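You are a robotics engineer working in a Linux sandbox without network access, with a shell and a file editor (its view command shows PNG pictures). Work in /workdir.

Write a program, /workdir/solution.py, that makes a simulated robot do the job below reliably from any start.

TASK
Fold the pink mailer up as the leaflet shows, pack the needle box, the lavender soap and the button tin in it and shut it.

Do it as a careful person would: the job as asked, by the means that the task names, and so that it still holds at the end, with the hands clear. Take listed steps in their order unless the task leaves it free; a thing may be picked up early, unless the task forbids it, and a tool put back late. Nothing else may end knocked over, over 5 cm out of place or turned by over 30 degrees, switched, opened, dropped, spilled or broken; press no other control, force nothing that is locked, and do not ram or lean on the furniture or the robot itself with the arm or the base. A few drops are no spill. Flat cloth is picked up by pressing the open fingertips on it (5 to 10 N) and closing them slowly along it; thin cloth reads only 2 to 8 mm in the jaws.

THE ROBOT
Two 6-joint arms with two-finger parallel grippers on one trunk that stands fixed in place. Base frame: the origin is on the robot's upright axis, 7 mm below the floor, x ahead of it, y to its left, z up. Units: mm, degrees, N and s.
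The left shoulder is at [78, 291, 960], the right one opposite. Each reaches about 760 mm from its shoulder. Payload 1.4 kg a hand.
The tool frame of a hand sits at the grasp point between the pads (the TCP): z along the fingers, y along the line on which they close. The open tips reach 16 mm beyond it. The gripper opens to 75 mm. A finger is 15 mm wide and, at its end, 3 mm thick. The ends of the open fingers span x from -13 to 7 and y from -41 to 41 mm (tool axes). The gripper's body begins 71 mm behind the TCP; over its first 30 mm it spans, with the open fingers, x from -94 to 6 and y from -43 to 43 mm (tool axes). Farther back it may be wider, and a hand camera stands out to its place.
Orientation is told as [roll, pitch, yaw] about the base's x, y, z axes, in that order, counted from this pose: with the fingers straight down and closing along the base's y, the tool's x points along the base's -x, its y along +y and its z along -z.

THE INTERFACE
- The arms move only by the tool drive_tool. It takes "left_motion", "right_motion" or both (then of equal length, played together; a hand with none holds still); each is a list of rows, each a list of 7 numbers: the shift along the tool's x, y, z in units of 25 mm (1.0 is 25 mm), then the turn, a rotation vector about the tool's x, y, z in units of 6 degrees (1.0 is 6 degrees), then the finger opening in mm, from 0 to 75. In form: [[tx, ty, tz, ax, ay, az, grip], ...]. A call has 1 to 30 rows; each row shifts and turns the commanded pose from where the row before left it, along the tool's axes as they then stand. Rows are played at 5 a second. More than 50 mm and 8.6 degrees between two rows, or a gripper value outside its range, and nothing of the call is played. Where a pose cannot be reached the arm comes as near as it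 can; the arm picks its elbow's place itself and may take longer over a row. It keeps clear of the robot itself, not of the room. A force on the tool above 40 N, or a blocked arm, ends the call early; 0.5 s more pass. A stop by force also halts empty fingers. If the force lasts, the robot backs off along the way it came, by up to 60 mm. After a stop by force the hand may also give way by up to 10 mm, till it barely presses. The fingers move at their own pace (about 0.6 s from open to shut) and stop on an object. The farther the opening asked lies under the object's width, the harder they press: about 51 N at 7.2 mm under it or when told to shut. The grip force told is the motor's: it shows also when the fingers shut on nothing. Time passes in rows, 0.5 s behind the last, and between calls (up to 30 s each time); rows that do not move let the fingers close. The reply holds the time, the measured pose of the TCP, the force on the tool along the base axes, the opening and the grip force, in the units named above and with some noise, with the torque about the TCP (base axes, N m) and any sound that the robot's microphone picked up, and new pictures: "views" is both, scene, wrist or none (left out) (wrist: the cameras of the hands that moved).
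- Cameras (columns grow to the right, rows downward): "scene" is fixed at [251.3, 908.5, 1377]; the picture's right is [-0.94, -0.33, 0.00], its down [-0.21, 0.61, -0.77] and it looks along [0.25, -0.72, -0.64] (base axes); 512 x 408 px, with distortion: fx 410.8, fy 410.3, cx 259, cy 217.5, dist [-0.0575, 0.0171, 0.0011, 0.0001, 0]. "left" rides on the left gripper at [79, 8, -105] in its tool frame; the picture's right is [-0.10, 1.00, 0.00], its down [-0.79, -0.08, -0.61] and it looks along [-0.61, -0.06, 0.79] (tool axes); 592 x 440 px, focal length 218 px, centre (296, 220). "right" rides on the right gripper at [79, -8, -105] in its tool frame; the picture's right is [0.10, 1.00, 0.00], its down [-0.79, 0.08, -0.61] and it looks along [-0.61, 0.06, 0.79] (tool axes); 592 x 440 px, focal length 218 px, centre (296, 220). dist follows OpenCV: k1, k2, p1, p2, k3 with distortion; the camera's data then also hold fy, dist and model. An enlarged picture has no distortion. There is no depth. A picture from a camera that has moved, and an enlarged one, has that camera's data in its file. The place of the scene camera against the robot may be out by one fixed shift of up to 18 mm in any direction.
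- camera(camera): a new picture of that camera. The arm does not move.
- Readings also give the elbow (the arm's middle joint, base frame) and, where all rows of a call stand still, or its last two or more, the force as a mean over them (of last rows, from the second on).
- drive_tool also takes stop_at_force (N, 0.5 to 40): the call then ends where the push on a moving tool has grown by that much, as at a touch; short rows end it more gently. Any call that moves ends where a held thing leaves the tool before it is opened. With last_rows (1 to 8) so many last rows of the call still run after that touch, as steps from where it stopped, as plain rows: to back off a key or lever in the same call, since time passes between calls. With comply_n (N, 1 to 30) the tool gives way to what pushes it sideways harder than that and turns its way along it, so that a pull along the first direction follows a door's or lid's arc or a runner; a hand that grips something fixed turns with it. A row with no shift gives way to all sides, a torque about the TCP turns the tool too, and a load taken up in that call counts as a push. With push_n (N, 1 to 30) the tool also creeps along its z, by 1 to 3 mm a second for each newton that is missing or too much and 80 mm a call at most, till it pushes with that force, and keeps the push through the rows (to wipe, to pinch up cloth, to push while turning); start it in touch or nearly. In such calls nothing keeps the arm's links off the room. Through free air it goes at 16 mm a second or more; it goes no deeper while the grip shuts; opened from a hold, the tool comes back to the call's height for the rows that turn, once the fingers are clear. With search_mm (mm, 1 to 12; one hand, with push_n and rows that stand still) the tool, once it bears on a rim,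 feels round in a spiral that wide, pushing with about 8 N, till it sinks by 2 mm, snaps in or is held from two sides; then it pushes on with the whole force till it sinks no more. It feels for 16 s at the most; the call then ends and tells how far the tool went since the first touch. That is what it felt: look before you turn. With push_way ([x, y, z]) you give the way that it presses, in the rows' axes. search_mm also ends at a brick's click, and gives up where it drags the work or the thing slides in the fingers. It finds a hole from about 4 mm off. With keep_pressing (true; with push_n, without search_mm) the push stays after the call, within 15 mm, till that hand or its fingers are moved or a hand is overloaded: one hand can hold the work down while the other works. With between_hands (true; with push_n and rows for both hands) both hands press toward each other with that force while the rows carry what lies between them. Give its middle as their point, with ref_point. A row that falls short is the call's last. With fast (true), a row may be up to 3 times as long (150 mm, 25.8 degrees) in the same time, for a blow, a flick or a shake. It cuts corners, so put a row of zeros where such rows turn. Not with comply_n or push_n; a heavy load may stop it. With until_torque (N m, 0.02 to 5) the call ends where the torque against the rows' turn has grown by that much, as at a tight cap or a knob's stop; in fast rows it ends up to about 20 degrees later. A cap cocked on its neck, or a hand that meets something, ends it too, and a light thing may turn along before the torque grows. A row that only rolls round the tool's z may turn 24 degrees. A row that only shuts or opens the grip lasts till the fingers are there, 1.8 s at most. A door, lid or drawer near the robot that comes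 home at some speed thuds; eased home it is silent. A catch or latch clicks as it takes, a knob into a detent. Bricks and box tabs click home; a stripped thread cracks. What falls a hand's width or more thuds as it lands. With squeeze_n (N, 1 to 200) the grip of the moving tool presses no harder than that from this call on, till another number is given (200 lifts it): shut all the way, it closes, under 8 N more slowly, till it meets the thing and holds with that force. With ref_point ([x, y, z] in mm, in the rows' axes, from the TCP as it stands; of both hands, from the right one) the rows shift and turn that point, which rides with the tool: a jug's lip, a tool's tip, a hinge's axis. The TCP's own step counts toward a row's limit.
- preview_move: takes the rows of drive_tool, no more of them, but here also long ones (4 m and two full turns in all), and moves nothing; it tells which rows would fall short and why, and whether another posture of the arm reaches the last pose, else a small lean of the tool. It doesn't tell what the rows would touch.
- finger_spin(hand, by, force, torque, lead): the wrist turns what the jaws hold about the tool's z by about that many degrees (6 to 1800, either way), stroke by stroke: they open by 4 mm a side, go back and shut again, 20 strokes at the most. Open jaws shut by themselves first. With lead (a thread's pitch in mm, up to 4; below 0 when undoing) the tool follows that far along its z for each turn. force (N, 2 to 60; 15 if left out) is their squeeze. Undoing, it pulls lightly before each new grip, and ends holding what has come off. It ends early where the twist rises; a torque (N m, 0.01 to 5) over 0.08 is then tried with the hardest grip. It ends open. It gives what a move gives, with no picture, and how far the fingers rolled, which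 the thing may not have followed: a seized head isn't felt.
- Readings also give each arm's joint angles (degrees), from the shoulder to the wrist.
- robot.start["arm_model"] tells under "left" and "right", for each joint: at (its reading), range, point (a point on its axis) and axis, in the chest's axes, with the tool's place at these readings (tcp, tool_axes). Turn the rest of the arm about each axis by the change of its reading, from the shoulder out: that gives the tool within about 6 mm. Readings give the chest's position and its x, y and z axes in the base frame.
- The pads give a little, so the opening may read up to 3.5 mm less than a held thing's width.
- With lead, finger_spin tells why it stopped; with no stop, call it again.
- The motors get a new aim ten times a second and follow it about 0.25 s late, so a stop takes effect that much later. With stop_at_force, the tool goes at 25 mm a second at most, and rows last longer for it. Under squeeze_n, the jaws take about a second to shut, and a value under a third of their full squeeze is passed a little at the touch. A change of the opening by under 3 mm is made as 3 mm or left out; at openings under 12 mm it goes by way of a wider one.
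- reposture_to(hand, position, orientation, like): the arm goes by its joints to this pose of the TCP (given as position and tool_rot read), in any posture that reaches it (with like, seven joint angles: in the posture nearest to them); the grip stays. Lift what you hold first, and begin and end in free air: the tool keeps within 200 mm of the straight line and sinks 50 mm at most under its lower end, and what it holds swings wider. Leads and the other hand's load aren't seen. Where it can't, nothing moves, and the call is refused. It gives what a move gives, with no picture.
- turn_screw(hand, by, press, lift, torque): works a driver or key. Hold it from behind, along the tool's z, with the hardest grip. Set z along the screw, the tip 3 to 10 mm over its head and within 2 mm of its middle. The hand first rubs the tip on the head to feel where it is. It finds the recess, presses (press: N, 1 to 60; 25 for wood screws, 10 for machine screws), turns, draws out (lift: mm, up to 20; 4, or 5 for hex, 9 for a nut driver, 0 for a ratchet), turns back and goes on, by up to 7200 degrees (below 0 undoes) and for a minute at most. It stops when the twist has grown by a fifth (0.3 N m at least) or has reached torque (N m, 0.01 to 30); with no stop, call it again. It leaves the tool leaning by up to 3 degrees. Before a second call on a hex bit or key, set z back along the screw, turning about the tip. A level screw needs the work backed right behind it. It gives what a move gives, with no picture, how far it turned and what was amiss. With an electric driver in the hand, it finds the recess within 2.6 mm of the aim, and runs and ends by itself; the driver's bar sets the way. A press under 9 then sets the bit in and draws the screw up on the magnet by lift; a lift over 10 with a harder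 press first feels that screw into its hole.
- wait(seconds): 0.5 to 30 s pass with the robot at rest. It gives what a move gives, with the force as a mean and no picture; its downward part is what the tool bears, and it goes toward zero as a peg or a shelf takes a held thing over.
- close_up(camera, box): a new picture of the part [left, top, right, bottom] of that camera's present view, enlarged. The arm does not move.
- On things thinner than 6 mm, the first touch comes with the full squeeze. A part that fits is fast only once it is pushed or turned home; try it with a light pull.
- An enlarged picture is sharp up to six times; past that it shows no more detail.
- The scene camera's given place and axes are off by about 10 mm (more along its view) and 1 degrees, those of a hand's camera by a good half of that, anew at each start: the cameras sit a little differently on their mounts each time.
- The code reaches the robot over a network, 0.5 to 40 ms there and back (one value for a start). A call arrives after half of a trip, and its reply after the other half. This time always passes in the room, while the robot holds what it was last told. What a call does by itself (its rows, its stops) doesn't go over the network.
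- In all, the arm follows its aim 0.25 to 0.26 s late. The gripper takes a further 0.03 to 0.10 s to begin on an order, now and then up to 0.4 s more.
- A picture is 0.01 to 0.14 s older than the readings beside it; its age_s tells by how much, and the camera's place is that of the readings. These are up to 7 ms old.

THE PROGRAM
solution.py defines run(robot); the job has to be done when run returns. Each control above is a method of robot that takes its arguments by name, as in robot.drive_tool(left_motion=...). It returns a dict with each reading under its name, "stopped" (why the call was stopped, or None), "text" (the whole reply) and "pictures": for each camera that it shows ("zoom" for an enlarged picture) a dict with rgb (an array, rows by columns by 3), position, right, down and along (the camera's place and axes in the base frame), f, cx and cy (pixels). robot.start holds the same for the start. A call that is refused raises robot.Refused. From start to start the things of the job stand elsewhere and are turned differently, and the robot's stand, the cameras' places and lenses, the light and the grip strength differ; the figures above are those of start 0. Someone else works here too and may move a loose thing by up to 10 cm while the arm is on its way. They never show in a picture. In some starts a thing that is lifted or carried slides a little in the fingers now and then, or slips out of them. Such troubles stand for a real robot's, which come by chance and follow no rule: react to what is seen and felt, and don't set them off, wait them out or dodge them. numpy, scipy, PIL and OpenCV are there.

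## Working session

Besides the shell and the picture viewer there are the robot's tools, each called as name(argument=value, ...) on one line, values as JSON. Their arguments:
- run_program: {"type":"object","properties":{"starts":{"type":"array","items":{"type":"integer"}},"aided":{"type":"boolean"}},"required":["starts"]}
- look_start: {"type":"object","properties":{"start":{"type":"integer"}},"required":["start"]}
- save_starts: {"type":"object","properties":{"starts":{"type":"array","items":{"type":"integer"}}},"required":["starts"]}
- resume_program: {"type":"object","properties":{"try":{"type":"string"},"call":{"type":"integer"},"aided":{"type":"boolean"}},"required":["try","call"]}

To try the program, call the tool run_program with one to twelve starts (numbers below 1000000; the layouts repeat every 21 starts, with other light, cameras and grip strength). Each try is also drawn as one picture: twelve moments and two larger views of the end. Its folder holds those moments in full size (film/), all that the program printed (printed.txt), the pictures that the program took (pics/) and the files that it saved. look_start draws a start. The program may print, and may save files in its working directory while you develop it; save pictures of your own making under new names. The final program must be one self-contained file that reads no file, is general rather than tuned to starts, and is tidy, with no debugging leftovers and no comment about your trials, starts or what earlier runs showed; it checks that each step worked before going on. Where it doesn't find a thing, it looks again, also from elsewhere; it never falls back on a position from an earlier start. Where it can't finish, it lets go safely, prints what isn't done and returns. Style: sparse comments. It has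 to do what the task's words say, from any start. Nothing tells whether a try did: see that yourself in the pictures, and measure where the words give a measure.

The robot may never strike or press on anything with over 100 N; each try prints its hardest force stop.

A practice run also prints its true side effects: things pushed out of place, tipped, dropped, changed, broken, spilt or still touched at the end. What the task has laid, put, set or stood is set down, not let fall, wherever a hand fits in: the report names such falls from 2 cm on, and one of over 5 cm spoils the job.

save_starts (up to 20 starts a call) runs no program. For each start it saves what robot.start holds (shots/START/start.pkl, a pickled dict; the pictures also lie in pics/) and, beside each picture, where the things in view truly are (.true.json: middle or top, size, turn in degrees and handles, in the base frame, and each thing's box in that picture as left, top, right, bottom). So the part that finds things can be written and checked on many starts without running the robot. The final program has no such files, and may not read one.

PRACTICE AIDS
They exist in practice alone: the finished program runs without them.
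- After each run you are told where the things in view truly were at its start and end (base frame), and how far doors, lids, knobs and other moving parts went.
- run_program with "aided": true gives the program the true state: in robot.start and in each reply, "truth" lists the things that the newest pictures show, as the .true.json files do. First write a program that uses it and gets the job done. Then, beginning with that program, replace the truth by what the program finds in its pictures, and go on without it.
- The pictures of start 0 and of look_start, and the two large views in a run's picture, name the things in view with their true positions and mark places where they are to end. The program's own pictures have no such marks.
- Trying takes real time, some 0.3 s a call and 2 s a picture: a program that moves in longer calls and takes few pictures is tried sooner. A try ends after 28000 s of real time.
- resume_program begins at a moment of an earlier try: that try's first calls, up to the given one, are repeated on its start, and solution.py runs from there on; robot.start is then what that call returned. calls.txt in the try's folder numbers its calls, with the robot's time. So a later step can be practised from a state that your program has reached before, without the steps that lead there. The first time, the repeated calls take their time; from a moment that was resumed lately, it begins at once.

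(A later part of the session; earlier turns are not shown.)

```bash
cd /workdir && cat lg.sh mk.sh && cat exp/dbg.py
```

```text
#!/bin/bash
# compact log
for d in runs/$1_start${2:-*}; do echo "--- $d"; grep -v "^   seen\|== state" $d/log.txt | tr '\n' '|' | sed 's/|>>/\n>>/g; s/  */ /g; s/\. / /g; s/\.\]/]/g; s/\[ /[/g; s/best pose/B/g; s/shift/S/g; s/ left/ l/g; s/ right/ r/g; s/; the commanded pose is now the measured one//g; s/, 7[345][0-9]\]/]/g; s/| /|/g'; echo; done
#!/bin/bash
# mk.sh STATE 'python statements' : builds a resume experiment with notes on
cd /workdir; cat > exp/cur.py <<EOT
@logged
def run(robot):
    H=resume(robot,'$1');Hands.quiet=${3:-0}
    $2
EOT
./build.sh exp/cur.py
import pickle, os, time
np.set_printoptions(precision=1,suppress=True,linewidth=200)
TRUE={'front wall':'front','back wall':'back','lid':'lid','tuck flap':'tuck'}
for _n,_s in(('left',-1),('right',1)):
    for _a,_b in(('front ear','front ear'),('back ear','back ear'),('lid wing','wing'),('outer wall','outer'),('wall top','top'),('inner wall','inner')): TRUE[_n+' '+_a]=(_b,_s)
def short(n): return n if isinstance(n,str) else ''.join(w[0] for w in n[0].split())+'-+'[n[1]>0]
def fmt(m): return f'{m.state[:3]} y{m.yaw:.1f} '+' '.join(f'{short(n)}={m[n]:.0f}' for n in CREASES if abs(m[n])>=1)
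class Spy:
    def __init__(s,robot):
        s.robot=robot;s.start=robot.start;s.Refused=robot.Refused;s.n=0;s.T={};s.moved=0;s.note(robot.start)
    def note(s,r):
        for t in r.get('truth') or []: t['n']=s.n;s.T[TRUE.get(t['name'].replace('pink mailer ',''),t['name'])]=t
        for l in r['text'].split('\n'):
            if 'sound' in l or 'heard' in l: print('   ##',s.n,l)
        if r.get('stopped'): print('   ## STOP',s.n,r['stopped'])
    def __getattr__(s,k):
        def f(**kw):
            r=getattr(s.robot,k)(**kw);s.n+=1
            if k=='drive_tool': s.moved=s.n
            s.note(r);return r
        return f
    def true(s):
        m=s.T.get('pink mailer')
        if not m: return ''
        p=f"{[int(c) for c in m['centre']]} y{m['yaw']:.0f} "+(f"t{m['tilt']} " if m['tilt'] else '')
        new=p!=s.__dict__.get('oldp');s.oldp=p
        return (p if new else '')+s.changes()
    def changes(s):
        old=s.__dict__.setdefault('old',{});out=[]
        for n in CREASES:
            if n in s.T and s.T[n]['n']>=s.moved and abs(s.T[n]['now']-old.get(n,0))>=1.5: old[n]=s.T[n]['now'];out.append(f"{short(n)}={old[n]:.0f}")
        return ' '.join(out)
    def mailer(s):
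        m=s.T['pink mailer'];return Mailer([*m['centre'],m['yaw'],0]+[s.T[n]['now'] if n in s.T else 0 for n in CREASES])
def overlay(view,m,name=None,reach=6):
    im=np.ascontiguousarray(view.rgb[...,::-1]).copy()
    tu,sh=m.placements();P=sh[EDGE_PANEL]+np.einsum('nij,nj->ni',tu[EDGE_PANEL],EDGE_POINT)
    vis=(m.cast(view.eye,P-view.eye)>.985)&((P-view.eye)@view.axes[:,2]>10)
    for p in view.project(P[vis]):
        if abs(p).max()<3000: cv2.circle(im,(int(round(p[0])),int(round(p[1]))),1,(255,0,0),-1)
    for p in match_edges(view,m,reach)[2]: im[int(round(p[1]))%im.shape[0],int(round(p[0]))%im.shape[1]]=(0,255,0)
    if name: cv2.imwrite(name,im)
    return im
def save_state(rig,name,say=1,**more):
    n=rig.robot.n+getattr(rig,'n0',0)
    pickle.dump(dict(arms=[dict(a.__dict__) for a in rig.arms],scene=rig.scene_mount,n=n,more=more),open(name+'.state','wb'));say and print('== state',name,'call',n)
def load_state(rig,path):
    d=pickle.load(open(path,'rb'));rig.scene_mount=d['scene'];rig.n0=d['n']
    for a,s in zip(rig.arms,d['arms']): a.__dict__.update(s)
    return d['more']
def save_views(views,name):
    pickle.dump([{**{k:x for k,x in v.__dict__.items() if k not in('rig','tones','robot')},'arm':v.arm and v.arm.side,'postures':{a.side:q for a,q in v.postures.items()}} for v in views],open(name,'wb'))
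def load_views(rig,name):
    out=[]
    for d in pickle.load(open(name,'rb')):
        v=View(dict(rgb=d['rgb'],f=1,cx=0,cy=0,right=X,down=Y,along=Z,position=Z),rig);v.__dict__.update(d)
        v.arm=d['arm'] and getattr(rig,d['arm']);v.postures={getattr(rig,s):q for s,q in d['postures'].items()};v.place();out.append(v)
    return out
def show(rig,arm,m,tag=''):
    I=lambda v:','.join(f'{x:.0f}' for x in v)
    print(rig.robot.n+getattr(rig,'n0',0),tag,arm.side[0],I(m.local(arm.tip)),'e',I((arm.tip-arm.aim[0])@m.axes),'F',I(arm.felt@m.axes),f'w{arm.width:.1f}' if arm.width>.3 else '',rig.robot.true())
DRY=PRECISE=False
def resume(robot,path):
    if 'scene' not in robot.start['pictures']: robot.start['pictures']['scene']=pickle.load(open(f"/workdir/shots/{int(path.split('start')[1].split('/')[0])%21}/start.pkl",'rb'))['pictures']['scene']
    rig=Rig(Spy(robot));more=load_state(rig,'/workdir/runs/'+path+'.state');return thaw(rig,more)
def thaw(rig,more):
    t=Table.__new__(Table);t.__dict__.update(more['table']);t.low,t.tall=t.low.astype(float),t.tall.astype(float);th=things_to_pack()
    for x in th: x.__dict__.update(more['things'][x.name])
    t.things=th;H=Job(rig,Mailer(more['m']),t);H.things=th;H.truth=more['truth'];return H
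def keep(H,name,say=0):
    t=dict(vars(H.table));t.pop('views',0);t.update(low=t['low'].astype(np.float16),tall=t['tall'].astype(np.float16),things=[x.name for x in t['things']])
    save_state(H.rig,name,say,m=H.mailer.state,truth=H.truth,table=t,things={x.name:dict(middle=x.middle,yaw=x.yaw,packed=x.packed) for x in H.things})
def callno(H): return H.rig.robot.n+getattr(H.rig,'n0',0)
def to_own(H,p): o,b,tw=H.truth;return o+b+turn(Z*tw)@(vec(*p)-o)
def true_mailer(H):
    S=H.rig.robot;m=Mailer(H.mailer.state);t=S.T.get('pink mailer')
    if t and t['n']>=S.moved: m.state[:2]=to_own(H,t['centre'])[:2];m.state[3]=m.yaw+wrap(t['yaw']+H.truth[2]-m.yaw)
    for n in CREASES:
        if n in S.T and S.T[n]['n']>=S.moved: m[n]=S.T[n]['now']
    return m
def diffs(m,t,lim=4):
    d=m.pose-t.pose;o=[f'xy{d[:2].round()}']*int(np.hypot(*d[:2])>5)+[f'yaw{d[2]:.1f}']*int(abs(d[2])>2)
    t=t.folded({('inner',s):t['inner',s]+t['top',s]-m['top',s] for s in(-1,1)})
    return o+[f'{short(c)}={m[c]:.0f}({t[c]:.0f})' for c in CREASES if abs(m[c]-t[c])>lim and 'top' not in c]
def _see(H,views,shapes,expected,seen):
    n=callno(H);est=H.mailer;t=true_mailer(H);d=diffs(est,t,5);print('==',n,H.rig.robot.true(),*[f'q{seen:.2f}']*int(seen<.45),*(['~',*d] if d else []));save_views(views,f'look{n:04d}.views')
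    pickle.dump(dict(expected=dict(expected),shapes=[s.state for s in shapes],true=t.state,est=est.state,q=seen),open(f'look{n:04d}.pkl','wb'))
    if np.linalg.norm((est.pose-t.pose)*[1,1,2])>18 or diffs(est.moved(*t.pose),t,16) or seen<=.33: print('WRONG')
    keep(H,f'{n}');return seen
Hands.see=_see
def _note(H,arm,tag):
    if getattr(H,'quiet',1): return
    if not DRY: H.rig.view(arm if tag[0]=='.' and not PRECISE else None)
    show(H.rig,arm,H.mailer,tag)
Hands.note=_note
def _note_survey(H):
    S=H.rig.robot;t=S.T['pink mailer'];o=vec(*t['centre']);H.truth=o,H.mailer.centre-o,wrap(H.mailer.yaw-t['yaw']);H.things=list(H.table.things)
    print('   bias',H.truth[1],round(H.truth[2],1),fmt(H.mailer),'things',*[f"{x.middle-to_own(H,S.T[x.name]['centre'])} {(x.yaw-H.truth[2]-S.T[x.name]['yaw']+90)%180-90:.0f}" for x in H.things if x.name in S.T])
    n=callno(H);keep(H,f'{n}',1);save_views(H.table.views,f'survey{n:04d}.views');del H.table.views
Hands.note_survey=_note_survey
def plan_of(H,path):
    m=H.mailer
    for p in path: print('     ',m.local(p['at']),'z',p['axes'][:,2]@m.axes,'x',p['axes'][:,0]@m.axes,p['q'].round(),round(p.get('grip',-1)))
import sys,traceback
def logged(f):
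    """Print to log.txt; only the last lines go to the reply."""
    def run(robot):
        with open('log.txt','w',1) as o,contextlib.redirect_stdout(o):
            try: f(robot);print('DONE')
            except Trouble as e: print('GAVE UP',e)
            except Exception: traceback.print_exc(file=o)
        print(''.join(open('log.txt').readlines()[-2:]))
    return run
def _snap(H,arm,tag,thing=None):
    if DRY: return
    v=H.rig.view(arm);n=callno(H);S=H.rig.robot;save_views([v],f'{tag}{n:04d}.views');T={k:t for k,t in S.T.items() if t['n']>=S.moved}
    pickle.dump(dict(guess=H.mailer.state,true=true_mailer(H).state,T=T),open(f'{tag}{n:04d}.pkl','wb'))
    if thing and thing.name in T:
        t=T[thing.name];m=S.mailer()
        if tag=='after': print('put',m.local(vec(*t['centre'])).round(),round((t['yaw']-m.yaw)%180-90),t['tilt'],end=' ')
        else: print(tag,((to_own(H,t['centre'])-arm.tip)@arm.pose[1]).round(),end=' ')
Hands.snap=_snap
def verbose():
    b=Hands.begin
    def begin(H,plan):
        if plan.path: plan_of(H,(plan.hold or [])+plan.path)
        r=b(H,plan);H.holder and H.note(H.holder,'.hold');return r
    Hands.begin=begin
def loud(name):
    f=getattr(Job,name)
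    def g(H,*a):
        Hands.quiet=0
        try: f(H,*a)
        finally: Hands.quiet=1
    g.__name__=name;setattr(Job,name,g)
def precise(side=1):
    global show,PRECISE;PRECISE=True
    def show(rig,arm,m,tag=''):
        I=lambda v,k=0:','.join(f'{x:.{k}f}' for x in v);S=rig.robot;t=S.T['pink mailer']
        A=lambda n:(f"{S.T[n]['now']:.1f}" if S.T[n]['n']>=S.moved else '?')
        print(S.n+getattr(rig,'n0',0),tag,arm.side[0],I(m.local(arm.tip),1),'e',I((arm.tip-arm.aim[0])@m.axes),'F',I(arm.felt@m.axes),f'w{arm.width:.1f} |',I(t['centre'][:2]),f"{t['yaw']:.0f}",t['tilt'] or '','| f',A('front'),'b',A('back'),'oti',*[A(c) for c in side_panels(side)[:3]])
```

```bash
cd /workdir && for s in 4 5 19; do ./lg.sh 104 $s; done
```

```text
--- runs/104_start4
 calibrate 0.69 0.90|bias [1.7 -0.1 -2 ] 0.2 [403.7 228.9 749 ] y-147.8 things [-4.3 -2 1.2] 1 [-4.6 -3.8 5.4] 1 [-2.5 -0.7 3.5] -87|plan 22 r calibrate 0.69 0.89|bias [0.2 2.4 -1.7] 0.1 [402.2 231.4 749.3] y-147.9 things [0 -2.8 0.5] 2 [-0.2 -3.4 2.6] 1 [1.6 -1.7 2 ] -27
>> start_lid plan 22 r == 94 [402, 229] y-148 lid=10
>> start_front plan 2 r == 110 [405, 235] y-146 front=11 lid=15
>> start_front B None 1 29|plan 7 r == 126 [409, 239] y-145 front=16
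>> fold_front plan 13 l == 149 [414, 234] y-145 front=86 fe-=-24 fe+=-24
>> raise_back plan 2 r ## STOP 152 stopped in row 2 (right hand): the force on the tool passed its limit at 40 N (the readings are from after the stop)|TROUBLE stopped in row 2 (right hand): the force on the tool passed its limit at 40 N (the readings are from after the stop)|== 161 [414, 235] y-145 
>> raise_back B None -4 29|plan 2 r == 177 [412, 236] y-146 back=32 lid=18
>> fold_back B [395 140 -115] 14 1|S [395 140 -115] 1 l|== 187 [396, 138] y-115 front=84 back=30|plan 14 r == 205 [392, 140] y-115 front=73 back=73 lid=-36 fe-=-19 be-=-12 be+=-12
>> fold_ear front 1 plan 19 r == 223 front=86 fe+=53
>> fold_ear front 1 plan 13 r == 242 fe+=82
>> fold_ear back 1 plan 26 r == 260 [393, 139] y-115 lid=-38 be+=53
>> fold_ear back 1 B [425 50 -75] 9 1|S [425 170 -95] 1 l|== 270 [422, 168] y-95 front=85|plan 19 l == 289 [422, 169] y-95 be+=81
>> fold_ear front -1 plan 11 l == 309 front=86 fe-=81
>> fold_ear back -1 plan 13 l == 329 [424, 169] y-96 lid=-40 fe-=67 be-=81
>> start_side 1 plan 10 r == 342 i+=25
>> raise_side 1 plan 2 r == 361 [424, 170] y-96 front=83 o+=43 t+=3 i+=51
>> roll_side 1 plan 14 r ## STOP 365 stopped in row 20 (right hand): the held thing l the tool|367 .down r 77,21,60 e -1,-4,0 F 4,-3,4 w48.2 [420, 176] y-99 front=92 back=70 fe-=87 fe+=90 be+=91 o+=90 t+=13 i+=102|369 .ease l -101,-24,44 e -6,-2,-2 F -3,6,2 w3.0 [418, 174] y-97 front=90 i+=108|373 .back l -97,18,40 e -2,-0,-4 F -2,3,12 w2.4 back=91 fe-=81 be-=92 o+=88 i+=111|375 .down r 78,20,48 e -2,-5,-3 F 7,-4,2 w39.0 o+=90 i+=126|377 .down r 82,23,43 e -1,-2,5 F 2,-3,6 w33.5 i+=134|379 .down r 84,23,30 e 1,-2,3 F -4,1,2 w33.5 i+=139|## STOP 380 stopped in row 5 (right hand): the held thing l the tool|382 .down r 95,21,20 e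 0,-5,7 F 6,-4,16 w8.8 [419, 174] y-97 t+=59 i+=120|385 .ease l -98,23,43 e -3,1,-3 F -2,-4,3 w2.4 [418, 174] y-97 back=86 t+=73 i+=100|387 .shut r 94,23,24 e -0,1,-2 F -3,2,-0 w9.1 [418, 175] y-97 t+=69 i+=111|## 388 heard: click, click|389 .palm r 97,20,9 e 2,-6,-3 F -2,-3,28 w17.1 [418, 174] y-96 t+=90 i+=90|== 398 front=88 be-=81
>> start_side -1 plan 20 l == 410 back=88
>> raise_side -1 plan 7 l == 427 [417, 174] y-95 fe-=84 t-=2 i-=32
>> roll_side -1 plan 23 l 432 .down l -81,25,89 e -3,-0,29 F -12,-13,23 w47.4 [424, 170] y-97 fe-=90 be-=90 o-=90 t-=12 i-=55|TROUBLE an inner wall does not go down|== 440 [425, 168] y-97 fe-=85 be-=84 o-=50 t-=2 i-=32 ~ fe-=93(85) i-=3(-2)
>> roll_side -1 B [380 5 -90] 15 4|S [380 5 -90] 1 l|444 slid l 139,-87,48 e 1,1,1 F -4,-3,1 w2.4 [379, 3] y-90 |== 452 [378, 4] y-90 ~ fe-=90(85)|plan 15 l 458 .down l -77,20,58 e 1,-5,-2 F -3,-2,3 w46.5 fe-=90 be-=90 o-=90 t-=14 i-=103|460 .down l -77,22,50 e 3,-3,-1 F -5,-4,3 w38.2 t-=12 i-=124|462 .down l -82,24,40 e 1,-1,1 F -1,-2,5 w32.1 [379, 4] y-90 i-=137|464 .down l -84,25,29 e -0,-0,2 F -1,0,5 w32.7 i-=140|## STOP 465 stopped in row 4 (left hand): the held thing l the tool|467 .down l -91,22,17 e 4,-3,5 F -3,-0,20 w8.8 [379, 3] y-90 t-=70 i-=110|470 .shut l -91,25,22 e -2,1,-2 F -0,2,-0 w8.8 t-=64 i-=116|472 .palm l -93,20,12 e 2,-6,-1 F 1,-4,34 w16.6 t-=73 i-=100|475 .down l -90,25,19 e 5,-0,6 F -1,-7,23 w15.0 i-=102|478 .shut l -91,25,22 e -0,2,-0 F -0,1,0 w9.2 t-=69 i-=111|## 479 heard: click, click|480 .palm l -92,20,10 e 3,-6,-2 F 2,-3,31 w17.1 t-=89 i-=91|== 489 
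>> pack needle box plan 2 r off [2 6 -3] 3 held [6 4 -7] above [7 1 -5] slip [-1 5 -4] drift [2 1 0] put [-52 -3 9] 0 0 == 523 [380, 5] y-90 
>> pack lavender soap plan 16 r off [5 2 -4] 1 held [4 3 -7] above [6 4 -7] slip [0 2 -1] drift [1 1 0] put [49 -0 10] 1 0 TROUBLE row 10 (row 10: the arm would meet the other arm; short by 7.0 mm and 1.0 degrees)|== 559 [380, 4] y-90 
>> pack button tin plan 16 r off [-6 6 3] -45 held [5 4 -4] above [1 2 -1] slip [-2 0 -3] drift [-2 -3 0] put [0 0 10] -77 0 == 591 
>> fold_tuck B [425 35 -105] 13 1|S [425 35 -105] 1 l|== 603 [417, 31] y-105 |plan 12 r == 624 [417, 30] y-105 tuck=59 ~ xy[5 -1]
>> start_wing 1 plan 13 r == 642 [419, 28] y-104 lid=-37 t-=87 i-=92 w+=50
>> fold_wing 1 plan 15 r == 657 [419, 27] y-104 lid=-41 w+=97
>> start_wing -1 B [425 5 -70] 15 1|S [425 5 -70] 1 l|== 668 [422, 2] y-70 |plan 14 l == 686 [424, 0] y-70 front=89 w-=50
>> fold_wing -1 plan 19 l == 702 [424, 1] y-70 lid=-44 w-=97 t+=88
>> raise_lid plan 34 l plan 11 l == 720 lid=6 t+=95 i+=86
>> tuck_in plan 34 l 724 g1.00 l -5,28,207 e -5,-1,2 F 7,5,3 w61.9 back=91 tuck=63|726 g0.79 l -3,23,183 e -3,1,-3 F -8,-6,-2 w70.5 lid=10 tuck=83|728 g0.67 l -3,20,166 e -3,1,-2 F 7,4,3 w70.6 lid=15 tuck=100|730 g0.72 l -2,14,149 e -2,-4,-1 F -8,-6,-1 w70.6 lid=22 tuck=108|## STOP 731 stopped in row 3 (left hand): the held thing l the tool|733 g0.99 l -2,3,137 e -2,-5,3 F 4,1,3 w49.5 lid=30 tuck=114|735 g1.46 l -2,-5,128 e -2,-4,8 F 6,-1,7 w49.4 lid=38|737 g1.94 l -2,-12,116 e -2,-6,8 F 6,-3,7 w49.4 back=89 lid=49|739 g2.00 l -1,-15,102 e -1,-4,5 F 6,-6,6 w49.5 back=87 lid=61|741 g2.00 l -1,-18,88 e -1,-2,0 F 2,-3,4 w51.1 lid=71|743 g1.57 l -2,-26,82 e -2,3,-12 F -5,-2,4 w67.8 back=90 lid=76 tuck=101|746 g0.98 l -1,-30,82 e -1,8,-1 F -8,-3,3 w72.5 t+=93|748 g0.98 l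 0,-34,71 e 0,6,0 F 0,1,6 w72.5 lid=90 tuck=89|== 756 |plan 1 r 759 g1.00 r 2,-35,83 e 2,-3,-0 F 1,-1,1 |761 g0.89 r 6,-36,72 e 6,-3,-4 F 1,3,9 |763 g0.82 r 6,-36,71 e 6,-3,-5 F 1,-1,9 |== 769 ~ tuck=108(88)|WRONG|The mailer is folded, packed and shut.|DONE|
--- runs/104_start5
 calibrate 0.57 0.77|bias [-8 -1.4 -1.6] 0.0 [439 286.6 738.4] y-128.0 things [3.8 3.9 0.9] 2 [7.9 6 -2.9] 1 [0.9 2.4 3.8] 10|B [395 170 -145] 16 1|S [395 197 -147] 16 l|== 46 [388, 220] y-144 |plan 21 r calibrate 0.80 0.79|bias [-10.7 3.5 1.1] 0.6 [377.3 223.5 741.1] y-143.4 things [3.5 1.5 -1.4] 1 [2.5 2.7 0.4] 1 [2.6 0.2 1.4] -66
>> start_lid plan 21 r == 109 [388, 221] y-145 lid=12
>> start_front plan 2 r == 126 [390, 225] y-143 front=11 lid=16
>> start_front B None 2 29|plan 8 r == 143 front=12
>> fold_front plan 11 l == 165 [394, 223] y-144 front=86 fe-=-24 fe+=-25
>> raise_back plan 2 r == 182 [393, 227] y-147 back=30
>> fold_back B [410 125 -115] 15 2|S [410 125 -115] 1 l|== 192 [424, 118] y-116 front=83|plan 20 r == 213 [423, 118] y-116 front=76 back=72 lid=-35 be-=-9 be+=-9
>> fold_ear front 1 plan 20 r == 232 front=86 fe+=53
>> fold_ear front 1 plan 12 r == 251 fe+=81
>> fold_ear back 1 plan 23 r == 270 lid=-36 be+=53
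>> fold_ear back 1 plan 20 l == 291 [424, 119] y-116 be+=82
>> fold_ear front -1 plan 11 l == 312 fe-=81
>> fold_ear back -1 plan 12 l == 334 [426, 119] y-116 lid=-38 be-=80
>> start_side 1 plan 11 r == 346 [426, 120] y-116 t+=5 i+=22
>> raise_side 1 plan 2 r == 363 front=83 o+=41 t+=9 i+=43
>> roll_side 1 plan 22 r 369 .down r 70,22,66 e -8,-3,6 F 6,-1,5 w48.8 [428, 126] y-116 front=92 back=70 fe-=89 fe+=90 be+=91 o+=90 t+=19 i+=80|371 .ease l -100,-29,46 e -5,-7,-1 F -3,5,4 w2.8 [427, 126] y-116 front=88 be+=89 i+=91|375 .back l -99,5,36 e -4,-13,-7 F -1,5,12 w2.5 [422, 124] y-113 fe-=81 be-=88 o+=86 i+=96|377 .down r 75,21,53 e -5,-4,2 F 7,-2,3 w39.8 back=91 o+=90 t+=15 i+=114|## STOP 378 stopped in row 2 (right hand): the held thing l the tool|380 .down r 78,24,42 e -5,-1,3 F 5,-1,5 w33.5 t+=18 i+=125|382 .down r 80,24,29 e -3,-1,2 F -4,-0,1 w33.5 i+=133|384 .down r 90,24,16 e -5,-2,4 F 5,-1,13 w12.5 [422, 125] y-113 t+=51 i+=125|387 .ease l -97,7,37 e -2,-15,-9 F -1,-7,3 w3.0 [422, 124] y-113 t+=60 i+=113|389 .shut r 94,23,20 e 5,-2,-3 F 3,-1,0 w8.8 [421, 121] y-114 i+=121|391 .palm r 97,23,10 e 2,-3,-2 F -3,-3,28 w16.5 t+=62 i+=110|396 .front l -92,-22,38 e 3,-4,-5 F 0,-3,11 w2.5 front=91 back=82 fe-=91 be-=80 t+=67 i+=106|398 .down r 95,25,16 e -0,-0,4 F 1,-2,16 w8.8 t+=68 i+=112|401 .ease l -93,-24,43 e 2,-2,-4 F -1,7,3 w2.5 [421, 122] y-114 front=89 t+=73 i+=100|403 .shut r 94,23,20 e 1,-1,-1 F -2,0,0 w8.8 [420, 122] y-114 t+=64 i+=116|405 .palm r 96,22,11 e 1,-3,-1 F -4,-4,28 w16.8 t+=71 i+=102|409 .back l -97,14,38 e -2,-4,-6 F -1,5,12 w2.5 [420, 123] y-114 back=91 fe-=81 be-=88 t+=73 i+=100|411 .down r 91,24,16 e -4,-2,4 F 1,-3,17 w14.0 t+=70 i+=104|414 .ease l -96,20,42 e -1,-2,-5 F 0,-6,3 w2.5 back=85 t+=72 i+=102|416 .shut r 94,23,20 e 2,-1,-2 F 1,-1,-0 w9.0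 [419, 123] y-114 t+=65 i+=114|418 .palm r 96,21,10 e 1,-5,-3 F -1,-3,27 w16.8 t+=74 i+=100|422 .front l -92,-24,40 e 3,-6,-3 F -0,-2,11 w2.5 front=91 back=82 fe-=91 be-=80|424 .down r 93,23,16 e -2,-3,3 F 4,-3,16 w12.5 be+=91 t+=69 i+=107|427 .ease l -94,-23,44 e 1,-1,-3 F -0,6,3 w2.5 be+=90|429 .shut r 93,21,22 e 1,-1,1 F -2,-0,0 w9.0 [418, 123] y-114 t+=65 i+=115|431 .palm r 96,21,11 e 1,-5,-2 F -3,-5,28 w17.0 t+=73 i+=99|435 .back l -97,15,40 e -2,-3,-3 F -1,3,10 w2.5 back=91 fe-=81 be-=88|437 .down r 92,23,16 e -3,-3,3 F 5,-3,17 w13.0 t+=69 i+=106|440 .ease l -96,21,44 e -1,-1,-3 F -0,-5,3 w2.5 back=86 i+=109|442 .shut r 93,19,23 e 2,-2,1 F -0,-1,-0 w8.8 [417, 124] y-114 t+=66 i+=114|## 443 heard: click, click|444 .palm r 96,17,9 e 1,-8,-4 F -2,-4,28 w16.5 t+=90 i+=89|== 452 [418, 122] y-113 front=89 lid=-42
>> start_side -1 plan 13 l == 466 [418, 121] y-113 back=88
>> raise_side -1 plan 8 l == 483 fe-=85 t-=3 i-=48
>> roll_side -1 plan 20 l 489 .down l -77,22,61 e 0,-3,1 F -2,3,2 w47.8 fe-=90 be-=90 o-=90 t-=12 i-=102|491 .down l -78,22,52 e 2,-3,2 F -4,3,2 w38.5 i-=122|493 .down l -82,24,40 e 1,-1,2 F -1,0,5 w32.2 i-=137|495 .down l -84,27,30 e -1,2,2 F 1,-5,4 w33.0 i-=140|## 496 heard: click, click|## STOP 496 stopped in row 4 (left hand): the held thing l the tool|498 .down l -93,25,15 e 2,-1,2 F -2,1,19 w8.8 t-=84 i-=97|501 .shut l -93,26,19 e -3,3,0 F -2,6,-0 w9.0 back=89 t-=90 i-=91|## STOP 502 stopped in row 9 (left hand): the force on the tool passed its limit at 49 N (the readings are from after the stop)|TROUBLE stopped in row 9 (left hand): the force on the tool passed its limit at 49 N (the readings are from after the stop)|== 512 [418, 121] y-114 i-=89
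>> pack needle box plan 2 r off [-1 10 -0] -1 held [-3 7 -5] above [-0 -2 -3] slip [-1 5 -2] drift [-2 1 0] put [-53 6 9] 2 0 == 547 
>> pack lavender soap B [395 20 -90] 4 1|S [395 20 -90] 1 l|== 563 [404, 16] y-91 |plan 4 r off [4 7 -3] 1 held [3 6 -7] above [4 1 -4] slip [0 -1 -1] drift [-1 -1 0] put [52 -0 10] 1 0 == 593 
>> pack button tin plan 17 r off [4 4 3] -120 held [-0 -6 -2] above [0 4 -0] slip [-1 0 -1] drift [-3 -2 0] put [-2 -4 10] 65 0 == 626 [402, 16] y-91 lid=-40
>> fold_tuck B [425 35 -105] 12 1|S [425 35 -105] 1 l|== 638 [431, 30] y-106 |plan 12 r == 659 [431, 27] y-107 lid=-36 tuck=58 ~ xy[5 -1]
>> start_wing 1 plan 11 r == 678 [433, 27] y-106 lid=-33 t-=88 i-=91 w+=50
>> fold_wing 1 plan 15 r == 695 [432, 24] y-106 lid=-38 w+=96
>> start_wing -1 B [410 5 -75] 14 1|S [410 5 -75] 1 l|== 706 [417, -2] y-77 |plan 16 l == 727 [419, -1] y-78 lid=-33 w-=50 ~ w-=67(50)|WRONG
>> fold_wing -1 B [410 80 -75] 26 7|S [410 80 -75] 1 l|== 738 [419, 74] y-77 t+=89|plan 22 l == 754 lid=-42 w-=89 i+=92
>> raise_lid plan 31 l plan 12 l == 771 lid=5 ~ xy[5 -1]
>> tuck_in plan 31 l 775 g1.00 l 3,29,208 e 3,-1,0 F -4,-4,-2 w60.5 back=91|777 g0.91 l -2,20,184 e -2,-2,-2 F 4,6,3 w69.8 lid=10 tuck=80|779 g0.87 l -2,16,165 e -2,-4,-3 F -7,-6,-0 w72.8 lid=14 tuck=94|781 g0.79 l -3,12,145 e -3,-6,-5 F 5,4,3 w72.8 lid=23 tuck=110|783 g1.03 l -3,-1,134 e -3,-9,0 F 5,3,3 w50.8 lid=29 tuck=114|785 g1.46 l -3,-9,124 e -3,-8,5 F 4,0,6 w51.0 lid=38|787 g1.92 l -4,-16,112 e -4,-10,4 F 4,-2,6 w50.8 back=89 lid=49|789 g2.00 l -4,-19,99 e -4,-8,2 F 4,-4,6 w50.8 back=87 lid=61|791 g2.00 l -4,-22,84 e -4,-6,-4 F -0,-3,3 w50.8 [423, 74] y-79 back=89 lid=74|793 g1.59 l -4,-30,83 e -4,-1,-11 F -4,-2,2 w68.2 back=91 lid=70 tuck=104|796 g0.97 l -4,-34,82 e -4,3,-1 F -4,-2,3 w75.0 [421, 75] y-78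 lid=73|798 g0.89 l -2,-39,68 e -2,1,-2 F -0,1,4 w75.0 lid=90 tuck=90|== 804 |plan 0 l 809 g1.00 l -1,-35,81 e -1,-3,-2 F -1,0,2 |811 g0.88 l -2,-36,71 e -2,-3,-5 F 0,2,6 lid=91 tuck=88|813 g0.80 l -3,-35,70 e -3,-3,-5 F -1,1,11 |== 819 |The mailer is folded, packed and shut.|DONE|
--- runs/104_start19
 calibrate 0.53 0.88|bias [1.1 -3.2 -1.9] 0.5 [447.1 119.8 749.1] y-92.5 things [-13.5 -5.1 -2.3] -1 [-11.8 -6.8 2.7] 0 [-12.1 -3.4 0.5] -46|B [410 65 -30] 12 1|S [415 102 -71] 17 l|== 43 [395, 113] y-76 |S [472 93 -43] 25 r|== 53 [467, 137] y-47 |S [443 61 -28] 10 l|== 63 [442, 65] y-33 |plan 18 l calibrate 0.66 0.87|bias [3.8 -5.8 -0.7] -0.6 [445.8 59.2 750.3] y-33.6 things [-8.6 -5.8 -0.8] 1 [-7.4 -6.6 1.7] 0 [-7.8 -2.1 0.1] -44
>> start_lid plan 20 l == 127 [442, 64] y-33 lid=12
>> start_front plan 2 l == 145 [444, 63] y-33 front=19 lid=15
>> fold_front plan 6 r == 164 [445, 64] y-33 front=86 fe-=-22 fe+=-22
>> raise_back plan 3 l == 181 lid=7
>> start_lid B [410 50 -30] 12 1|S [410 50 -30] 1 r|== 192 [408, 54] y-30 |plan 12 l == 206 lid=19
>> raise_back B None -4 29|plan 2 l == 224 [408, 49] y-27 back=27 lid=23
>> fold_back B [410 35 -120] 21 2|S [410 125 -90] 1 l|== 234 [404, 130] y-89 front=83|S [410 80 -120] 1 l|== 246 [407, 92] y-118 lid=20|plan 17 r == 265 [407, 93] y-117 front=74 back=72 lid=-34 fe-=-19 be-=-8 be+=-8
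>> fold_ear front 1 plan 21 r == 284 front=86 fe+=53
>> fold_ear front 1 plan 12 r == 303 fe+=81
>> fold_ear back 1 plan 22 r == 322 [408, 92] y-117 lid=-37 be+=53
>> fold_ear back 1 plan 19 l == 344 fe+=72 be+=80
>> fold_ear front -1 plan 13 l == 364 fe-=81
>> fold_ear back -1 plan 12 l == 386 [409, 93] y-117 fe-=79 be-=81
>> start_side 1 plan 15 r == 399 i+=30
>> raise_side 1 plan 2 r == 418 front=78 fe+=81 o+=46 t+=3 i+=48
>> roll_side 1 B [410 35 -90] 14 1|S [410 35 -90] 1 l|425 slid l 116,-19,45 e 2,2,0 F -4,-4,1 w2.4 [405, 44] y-89 t1 front=76 back=70|== 432 [405, 44] y-89 |plan 15 r ## STOP 436 stopped in row 20 (right hand): the held thing l the tool|438 .down r 77,21,59 e -1,-4,-1 F 3,-2,2 w49.2 [405, 46] y-89 front=92 back=68 fe-=90 fe+=90 be+=90 o+=90 t+=12 i+=101|440 .ease l -97,-26,42 e -2,-4,-4 F 1,4,3 w2.9 front=89 i+=102|444 .back l -98,17,40 e -3,-1,-3 F -1,3,12 w2.4 fe-=81 be-=91 o+=88 i+=105|446 .down r 76,22,52 e -4,-3,1 F 6,-4,3 w40.1 back=91 o+=90 i+=120|448 .down r 81,25,44 e -2,-0,6 F 2,-1,6 w33.6 [405, 47] y-88 i+=131|450 .down r 84,26,32 e 0,1,5 F -1,-0,4 w33.6 i+=137|## STOP 451 stopped in row 4 (right hand): the held thing l the tool|453 .down r 92,22,17 e -3,-4,4 F 1,0,14 w8.4 t+=59 i+=121|456 .ease l -99,18,41 e -4,-4,-6 F -3,-5,2 w2.4 t+=72 i+=101|458 .shut r 92,25,20 e 1,2,-2 F 2,2,-0 w8.6 t+=69 i+=111|460 .palm r 94,18,8 e -1,-8,-4 F -3,-0,30 w16.6 [405, 46] y-88 t+=73 i+=100|465 .front l -98,-22,42 e -3,-4,-2 F -1,-3,13 w2.4 [405, 46] y-88 front=91 back=82 fe-=92 be-=81|467 .down r 91,25,17 e -4,-0,4 F 0,-3,19 w14.4 t+=71 i+=103|470 .ease l -97,-22,43 e -2,0,-4 F 0,6,2 w2.4 |472 .shut r 93,23,20 e 1,1,-1 F -1,3,0 w8.9 [403, 45] y-89 t+=69 i+=111|474 .palm r 94,17,8 e -1,-9,-4 F -4,-2,30 w16.6 [403, 45] y-88 t+=73 i+=100|478 .back l -97,16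,41 e -2,-2,-3 F -1,4,14 w2.4 [403, 45] y-88 back=91 fe-=81 be-=90|480 .down r 94,24,16 e -1,-2,4 F 2,-5,19 w12.0 t+=69 i+=107|483 .ease l -98,22,45 e -3,-1,-2 F -3,-5,3 w2.4 back=86 i+=110|485 .shut r 94,22,20 e 1,1,-1 F -1,3,-0 w9.1 [402, 45] y-88 t+=71|## 486 heard: click, click|487 .palm r 95,16,7 e -0,-10,-6 F -1,-4,28 w16.8 t+=90 i+=90|== 495 [401, 44] y-88 be-=81
>> start_side -1 plan 9 l == 507 [401, 43] y-88 front=88
>> raise_side -1 plan 2 l == 527 t-=3 i-=48
>> roll_side -1 plan 17 l 532 .down l -72,29,71 e 6,4,11 F -1,-2,3 w48.0 [410, 35] y-90 back=88 fe-=90 be-=90 o-=90 t-=12 i-=88|534 .down l -72,26,54 e 7,1,3 F -5,-3,2 w38.6 i-=118|536 .down l -77,27,44 e 6,2,5 F -1,-1,6 w32.2 i-=134|538 .down l -79,26,30 e 4,1,3 F 1,1,4 w32.6 t-=10 i-=140|## 539 heard: click, click|## STOP 539 stopped in row 4 (left hand): the held thing l the tool|541 .down l -89,24,15 e 6,-1,3 F -1,5,14 w8.9 t-=82 i-=98|544 .shut l -89,20,17 e -1,-5,-5 F -1,1,-0 w9.4 back=89 t-=88 i-=92|546 .palm l -91,15,9 e 4,-11,-4 F 5,-2,34 w16.8 i-=90|== 555 
>> pack needle box plan 2 r off [-5 5 -3] 2 held [-4 -1 -4] above [3 1 -6] slip [-1 2 -3] drift [0 1 0] put [-54 3 10] 1 0 == 589 
>> pack lavender soap plan 3 r off [-4 5 -0] -4 held [-3 -1 -5] above [2 2 -5] slip [0 1 -1] drift [-0 0 0] put [54 1 10] -2 0 TROUBLE row 10 (row 10: the arm would meet the other arm; short by 13.0 mm and 2.0 degrees)|== 624 
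>> pack button tin plan 17 r off [-13 -1 3] -105 held [-1 4 -3] above [7 1 -1] slip [3 -0 -4] drift [-6 -2 0] put [2 -2 10] -46 0 == 661 [409, 35] y-90 
>> fold_tuck B [425 35 -105] 13 1|S [425 35 -105] 1 l|== 673 [419, 41] y-104 lid=-38|plan 13 r == 694 [420, 40] y-104 lid=-37 tuck=59 t-=93 i-=86
>> start_wing 1 plan 11 r == 713 [420, 35] y-103 lid=-33 w+=50
>> fold_wing 1 plan 16 r == 728 [420, 32] y-103 lid=-38 t-=91 i-=89 w+=97
>> start_wing -1 B [425 -25 -70] 12 1|S [425 -25 -70] 1 r|== 740 [422, -18] y-69 |plan 14 l == 759 [423, -18] y-70 lid=-36 w-=50 t+=88 ~ w-=57(50)
>> fold_wing -1 plan 17 l == 775 [423, -17] y-70 lid=-38 w-=97
>> raise_lid plan 36 l plan 11 l == 793 lid=6 t+=93 i+=86
>> tuck_in plan 36 l 797 g1.00 l -2,27,206 e -2,-1,1 F 6,5,3 w62.9 front=90 back=91 tuck=62|799 g0.86 l 1,23,184 e 1,0,-2 F -8,-5,-2 w69.8 lid=11 tuck=80|801 g0.80 l 1,18,166 e 1,-1,-2 F -7,-6,-0 w69.8 lid=15 tuck=95|803 g0.82 l 0,15,148 e 0,-3,-1 F 8,5,5 w69.8 lid=21 tuck=108|805 g1.06 l -0,4,137 e -0,-4,3 F 4,1,3 w50.9 lid=28 tuck=114|807 g1.46 l -0,-5,126 e -0,-4,7 F 3,0,5 w50.9 lid=36|## STOP 808 stopped in row 3 (left hand): the held thing l the tool|810 g1.68 l 0,-14,107 e 0,-7,-1 F -0,-3,6 w49.9 lid=53|812 g1.86 l 0,-18,96 e 0,-7,-2 F 6,-2,4 w50.2 back=89 lid=62|814 g1.89 l 0,-20,84 e 0,-4,-4 F 5,-4,4 w50.2 lid=71|816 g1.47 l -0,-25,82 e -0,3,-11 F -6,-1,3 w67.7 lid=73 tuck=102|819 g0.90 l -0,-30,80 e -0,8,-3 F -7,-2,1 w74.9 back=91 lid=76|821 g1.13 l 1,-33,77 e 1,6,6 F 1,1,9 w74.9 lid=80 tuck=99|== 829 ~ tuck=117(99)|WRONG|plan 0 r 832 g1.00 r 1,-34,89 e 1,-3,2 F 1,1,4 w1.0 |834 g1.28 r 1,-35,87 e 1,-2,11 F 1,3,15 w1.0 |836 g1.42 r 2,-35,86 e 2,-2,10 F -0,1,19 w1.0 |== 842 ~ tuck=118(98)|WRONG
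>> press_lid plan 0 r == 852 ~ tuck=118(98)|WRONG
>> press_lid plan 0 r == 862 ~ tuck=118(98)|WRONG
>> press_lid plan 0 r == 872 lid=91 tuck=88 ~ tuck=109(88)|WRONG|The mailer is folded, packed and shut.|DONE|
```

```bash
cd /workdir && for s in 0 2 8 13 15 16 17 18 20; do ./lg.sh 104 $s | grep -E "^---|^>> (start_lid|start_front|fold_front|raise_back|fold_back)" | cut -c1-260; done
```

```text
--- runs/104_start0
>> start_lid plan 12 l == 108 lid=12
>> start_front plan 2 l == 126 [380, 120] y-32 front=18 lid=15
>> fold_front plan 6 r == 145 [380, 121] y-32 front=84 fe-=-12 fe+=-12
>> raise_back plan 3 l == 163 lid=8
>> start_lid plan 12 l == 177 [380, 120] y-32 lid=18
>> raise_back B None -3 29|plan 3 l == 195 back=29 lid=22
>> fold_back B [380 140 -125] 18 1|S [365 230 -95] 1 l|== 206 [368, 224] y-94 front=82|S [365 185 -125] 1 l|== 215 [371, 180] y-124 front=80 back=27|S [380 140 -125] 1 l|== 224 [383, 134] y-125 ~ tuck=5(-1)|plan 14 r == 244 front=72 back=73 lid=-36 be-=-12 be+
--- runs/104_start2
>> start_lid plan 23 l == 108 [345, 231] y-45 lid=12
>> start_front plan 3 l == 126 [346, 231] y-46 front=15
>> fold_front plan 12 r == 150 [350, 238] y-47 front=85 fe-=-13 fe+=-13
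>> raise_back plan 7 l == 168 front=83
>> start_lid B [320 200 -40] 15 1|
--- runs/104_start8
>> start_lid plan 11 r == 116 lid=12
>> start_front plan 2 r == 134 [379, 126] y-142 front=19 lid=15
>> fold_front plan 7 l == 154 [380, 125] y-142 front=88 fe-=-33 fe+=-34 ~ fe+=-25(-34)
>> raise_back plan 2 r == 172 [380, 126] y-142 lid=7
>> start_lid plan 12 r == 186 lid=18
>> raise_back plan 2 r == 202 [380, 128] y-141 lid=8
>> start_lid B None 6 29|plan 12 r == 216 lid=19
>> raise_back B None -4 29|plan 2 r == 234 [379, 135, 767] y-146 t21 front=83 back=20 lid=21 ~ front=75(83) back=-0(20) fe-=-1(-33) fe+=-25(-33)|WRONG
>> raise_back B None -4 29|plan 2 r == 254 [385, 136, 766] y-175 t19 front=90 back=34 lid=27 fe-=-26 q0.13 ~ xy[17 9] yaw-8.2 front=99(90) back=62(34) lid=21(27) fe-=-17(-26) be-=14(0) fe+=-20(-33)|WRONG|== 259 [385, 175] y-176 t11 front=88 ~ front=76(88) back
--- runs/104_start13
>> start_lid plan 18 l == 108 [408, 48] y-38 lid=13
>> start_front plan 2 l == 126 [409, 48] y-38 front=19 lid=16
>> fold_front plan 5 r == 145 [410, 49] y-38 front=85 fe+=-18
>> raise_back plan 2 l == 163 fe-=-19
>> start_lid B [395 80 -30] 12 1|S [395 80 -30] 1 r|== 172 [387, 84] y-29 lid=8|plan 12 l == 186 lid=19
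>> raise_back B None -3 29|plan 3 l == 204 back=26 lid=23
>> fold_back B [410 35 -120] 21 2|S [410 50 -115] 1 l|== 216 [399, 52] y-114 front=83|plan 22 r == 235 front=72 back=72 lid=-35 fe-=-17 be-=-9 be+=-9
--- runs/104_start15
>> start_lid plan 15 l == 96 [299, 142] y-65 lid=12
>> start_front plan 5 l == 116 [276, 113] y-64 front=18
>> fold_front B [395 80 -30] 6 1|S [352 140 -28] 28 r|== 126 [333, 167] y-31 |plan 7 r == 146 [338, 173] y-30 front=85 fe-=-16 fe+=-14
>> raise_back plan 3 l == 164 lid=8
>> start_lid plan 13 l == 178 lid=19
>> raise_back B None -3 29|plan 3 l == 198 [324, 134, 763] y-17 t13 back=36 lid=26 fe-=-12 q0.35 ~ xy[7 -6] front=76(84) back=61(36) lid=14(26) be-=7(0) fe+=-26(-14) be+=19(0)|WRONG
>> fold_front plan 3 r == 255 [327, 139, 772] y-16 t23 front=89 fe-=-20 fe+=-19 q0.45 ~ front=82(89) back=0(23) fe-=3(-20) fe+=19(-19)|WRONG
>> raise_back B None -2 29|plan 4 l == 274 [337, 178, 764] y-20 t14 back=14 lid=8 ~ back=-1(14) fe-=3(-20)|WRONG
>> start_lid B None 7 29|plan 13 l == 291 [342, 241, 766] y-19 t16 ~ front=82(89) back=0(16) fe-=3(-20) fe+=-10(-19)|WRONG
>> start_lid B [395 80 -30] 11 1|S [395 80 -30] 1 l|== 301 [345, 250, 765] y-18 t15 front=87 q0.42 ~ back=0(15) fe-=3(-20) fe+=-13(-19)|WRONG|S [395 80 -30] 1 l|== 311 [401, 104, 767] y-29 t17 front=79 back=17 q0.42 ~ front=58(79) back=-1(17) fe-=3(-20) fe+=19
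>> fold_front plan 3 r == 398 [401, 103, 762] y-29 t12 front=81 ~ front=69(81) back=-1(12) fe-=-12(-19) fe+=17(-19)|WRONG
>> fold_front B None -2 29|plan 4 r == 415 front=88 ~ front=82(88) back=-1(12) fe-=-12(-19) fe+=16(-19)|WRONG
>> raise_back B None -3 29|plan 3 l == 433 [411, 125] y-26 t7 front=98 back=6 lid=7 fe-=-44 fe+=-44 ~ back=-3(6) fe-=-52(-44)|Stopped: start_lid keeps failing Not done: folding the mailer up, packing the needle box, packing the lavender soap, packing the butto
--- runs/104_start16
>> start_lid plan 10 r == 105 lid=12
>> start_front plan 8 r == 122 [435, 218] y165 front=19 lid=15
>> fold_front plan 13 l == 143 [435, 217] y166 front=86 fe+=-24
>> raise_back B [380 125 -150] 4 1|S [380 125 -150] 1 l|== 154 [383, 131] y-149 fe-=-24|plan 4 r == 172 [376, 149] y-157 t17 front=82 back=17 lid=26 ~ front=59(82) back=-1(17) fe-=-10(-24) fe+=-12(-24)|WRONG
>> fold_front plan 6 l == 190 front=92 fe-=-31 fe+=-31 ~ front=87(92) back=-1(17) fe-=50(-31) fe+=3(-31)|WRONG
>> raise_back B None -3 29|plan 3 r == 209 [395, 107] y-155 t12 back=12 lid=21 w+=-2 ~ back=-2(12) fe-=62(-30) fe+=-42(-30)|WRONG
>> raise_back B None -4 29|plan 2 r == 227 [422, 57] y-144 t3 lid=9 w+=-9 ~ back=4(13)
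>> raise_back B [380 140 -150] 3 2|S [380 140 -150] 1 l|== 236 [386, 143] y-149 t12 front=90 ~ xy[3 -7] back=-5(13) lid=16(9) fe-=-22(-30) fe+=7(-30)|WRONG|B None 0 29|plan 6 r == 255 [384, 147] y-152 back=30 lid=15 w+=-6
>> fold_back B [380 5 -120] 23 4|S [380 5 -120] 1 l|== 264 [389, 12] y-119 t7 lid=12 ~ fe+=-41(-30)|B [410 95 -130] 24 7|S [410 95 -130] 1 l|== 273 [416, 98] y-129 t16 front=84 ~ fe-=-10(-30) o-=5(0) fe+=-57(-30)|WRONG|B [395 230 -130] 33 22|S [395 230 -130] 1
--- runs/104_start17
>> start_lid plan 13 l == 111 lid=12
>> start_front plan 2 l == 129 [439, 60] y-30 front=18 lid=15
>> fold_front plan 6 r == 148 [440, 60] y-30 front=86 fe-=-25 fe+=-25
>> raise_back plan 3 l == 167 lid=7
>> start_lid plan 13 l == 181 lid=18
>> raise_back B None -3 29|plan 3 l == 198 [440, 59] y-29 back=25 lid=23
>> fold_back B [395 50 -125] 24 4|S [410 155 -70] 1 l|== 209 [410, 146] y-71 front=83|
--- runs/104_start18
>> start_lid plan 14 l == 119 lid=13
>> start_front plan 2 l == 138 [358, 158] y-45 front=18 lid=16
>> fold_front plan 10 r == 158 [361, 159] y-44 front=85 fe-=-19 fe+=-18
>> raise_back plan 3 l == 178 [361, 158] y-44 back=31 lid=20|
--- runs/104_start20
>> start_lid plan 14 l == 129 lid=13
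>> start_front plan 2 l == 145 [415, 98] y-36 front=18 lid=16
>> fold_front plan 5 r == 165 [417, 99] y-35 front=84 fe-=-13 fe+=-13
>> raise_back plan 3 l == 182 back=28 lid=19
>> fold_back B [410 125 -115] 19 3|S [410 125 -115] 1 l|== 193 [417, 124] y-115 front=82|plan 21 r == 214 front=73 back=69 lid=-32
```

```bash
cd /workdir && ./mk.sh '104_start0/145' 'verbose();H.raise_back()' && cat src/30_model.py | sed -n 1,135p
```

```text
# ---------------------------------------------------------------- the mailer's shape

CARD = 2.8
HALF_LENGTH, HALF_DEPTH, HEIGHT = 98.4, 56.5, 73.0


def both_halves(half):
    return half + [(-u, v) for u, v in reversed(half)]


def cut_blank():
    """The panels of the flat blank, parents first: name -> (parent, point on the crease, its axis, outline)."""
    ear = [(95, 60), (144.5, 60), (148.4, 64), (148.4, 111.7), (123.3, 125.8), (95, 127.5)]
    wing = [(87, 132.7), (98.8, 134.3), (109, 138), (118, 143.2), (130.5, 153.3), (142, 165.4),
            (152.3, 179.5), (152.3, 210.7), (87, 234)]
    panels = {
        'floor': (None, (0, 0), X, both_halves([(98.4, -56.5), (98.4, 56.5)])),
        'front': ('floor', (0, -56.5), -X, both_halves([(4, -119), (9.7, -124), (11.3, -129.3),
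                                                        (95, -129.3), (95, -56.5)])),
        'back': ('floor', (0, 56.5), X, both_halves([(95, 56.5), (95, 129.8)])),
        'lid': ('back', (0, 129.8), X, both_halves([(87, 129.8), (87, 239.4)])),
        'tuck': ('lid', (0, 239.4), X, both_halves([(83.3, 239.4), (83.3, 285), (82, 293), (76.5, 301.3),
                                                    (69.5, 305.9), (61, 307.5)])),
    }
    for s in (-1, 1):
        for name, parent, crease, outline in (
                ('front ear', 'front', 95, [(u, -v) for u, v in reversed(ear)]),
                ('back ear', 'back', 95, ear),
                ('wing', 'lid', 87, wing),
                ('outer', 'floor', 98.4, [(98.4, -58), (171.4, -58), (171.4, 58), (98.4, 58)]),
                ('top', ('outer', s), 171.4, [(171.4, -54), (178.2, -54), (178.2, 54), (171.4, 54)]),
                ('inner', ('top', s), 178.2, [(178.2, -53.7), (251, -50.8), (251, -41), (254.3, -39),
                                              (254.3, -21), (251, -19), (251, 19), (254.3, 21),
                                              (254.3, 39), (251, 41), (251, 50.8), (178.2, 53.7)])):
            panels[name, s] = (parent, (s * crease, 0), -s * Y, [(s * u, v) for u, v in outline[::s]])
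    return {name: (parent, vec(*pivot, 0), axis, np.array(outline, float))
            for name, (parent, pivot, axis, outline) in panels.items()}


PANELS = cut_blank()
NAMES = list(PANELS)
CREASES = NAMES[1:]


def side_panels(side):
    return [(name, side) for name in ('outer', 'top', 'inner', 'front ear', 'back ear')]


def edge_samples(spacing=5.0):
    """Points along the panels' outlines: panel number, place and outward way in the flat blank."""
    samples = []
    for number, (_, _, _, outline) in enumerate(PANELS.values()):
        for a, b in zip(outline, np.roll(outline, -1, 0)):
            count = int(np.linalg.norm(b - a) / spacing)
            along = unit(b - a)
            samples += [(number, *(a + (b - a) * (i + 0.5) / count), 0, along[1], -along[0], 0)
                        for i in range(count)]
    samples = np.array(samples)
    return samples[:, 0].astype(int), samples[:, 1:4], samples[:, 4:]


def panel_chart():
    """The flat blank at 2 px/mm, each panel drawn with its number."""
    chart = np.full((1400, 1400), 255, np.uint8)
    for number, (_, _, _, outline) in enumerate(PANELS.values()):
        cv2.fillPoly(chart, [np.round(outline * 2 + 700).astype(np.int32)], number)
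    return chart


EDGE_PANEL, EDGE_POINT, EDGE_OUTWARD = edge_samples()
CHART = panel_chart()
CHART_GAPS = np.array([ndimage.distance_transform_edt(CHART[::2, ::2] != number) for number in range(len(NAMES))],
                      np.float32)
EDGE_NEIGHBOUR = CHART[tuple(((EDGE_POINT + 1.2 * EDGE_OUTWARD) * 2 + 700.5).astype(int).T[1::-1])]
EDGE_CUT = EDGE_NEIGHBOUR == 255


@functools.lru_cache(64)
def placements(x, y, z, yaw, roll, *angles):
    """For each panel, the turn and the shift that take it from the flat blank to its place."""
    turns = [turn(Z * yaw) @ turn(X * roll)]
    shifts = [vec(x, y, z) + HALF_DEPTH * (turns[0][:, 1] - heading(yaw + 90))]
    for name, angle in zip(CREASES, angles):
        parent, pivot, axis, _ = PANELS[name]
        i, fold = NAMES.index(parent), turn(axis * angle)
        turns.append(turns[i] @ fold)
        shifts.append(shifts[i] + turns[i] @ (pivot - fold @ pivot))
    return np.array(turns), np.array(shifts)


class Mailer:
    """Where the mailer is and how far each crease is folded."""

    def __init__(self, state):
        self.state = np.array(state, float)  # x, y, z, yaw, roll about the front crease, the creases

    @property
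    def centre(self):
        return self.state[:3].copy()

    @property
    def table(self):
        return self.state[2] - CARD / 2

    @property
    def yaw(self):
        return self.state[3]

    @property
    def pose(self):
        return self.state[[0, 1, 3]]

    @property
    def axes(self):
        return turn(Z * self.yaw)

    def __getitem__(self, crease):
        return self.state[5 + CREASES.index(crease)]

    def __setitem__(self, crease, angle):
        self.state[5 + CREASES.index(crease)] = angle

    def folded(self, angles):
        copy = Mailer(self.state)
        for crease, angle in angles.items():
            copy[crease] = angle
        return copy

    def moved(self, x, y, yaw):
        return Mailer([x, y, self.state[2], yaw, *self.state[4:]])

    def rolled(self, side):
        """Whether a side has caught: else its outer wall would have sprung back."""
        return self['outer', side] > 78
```

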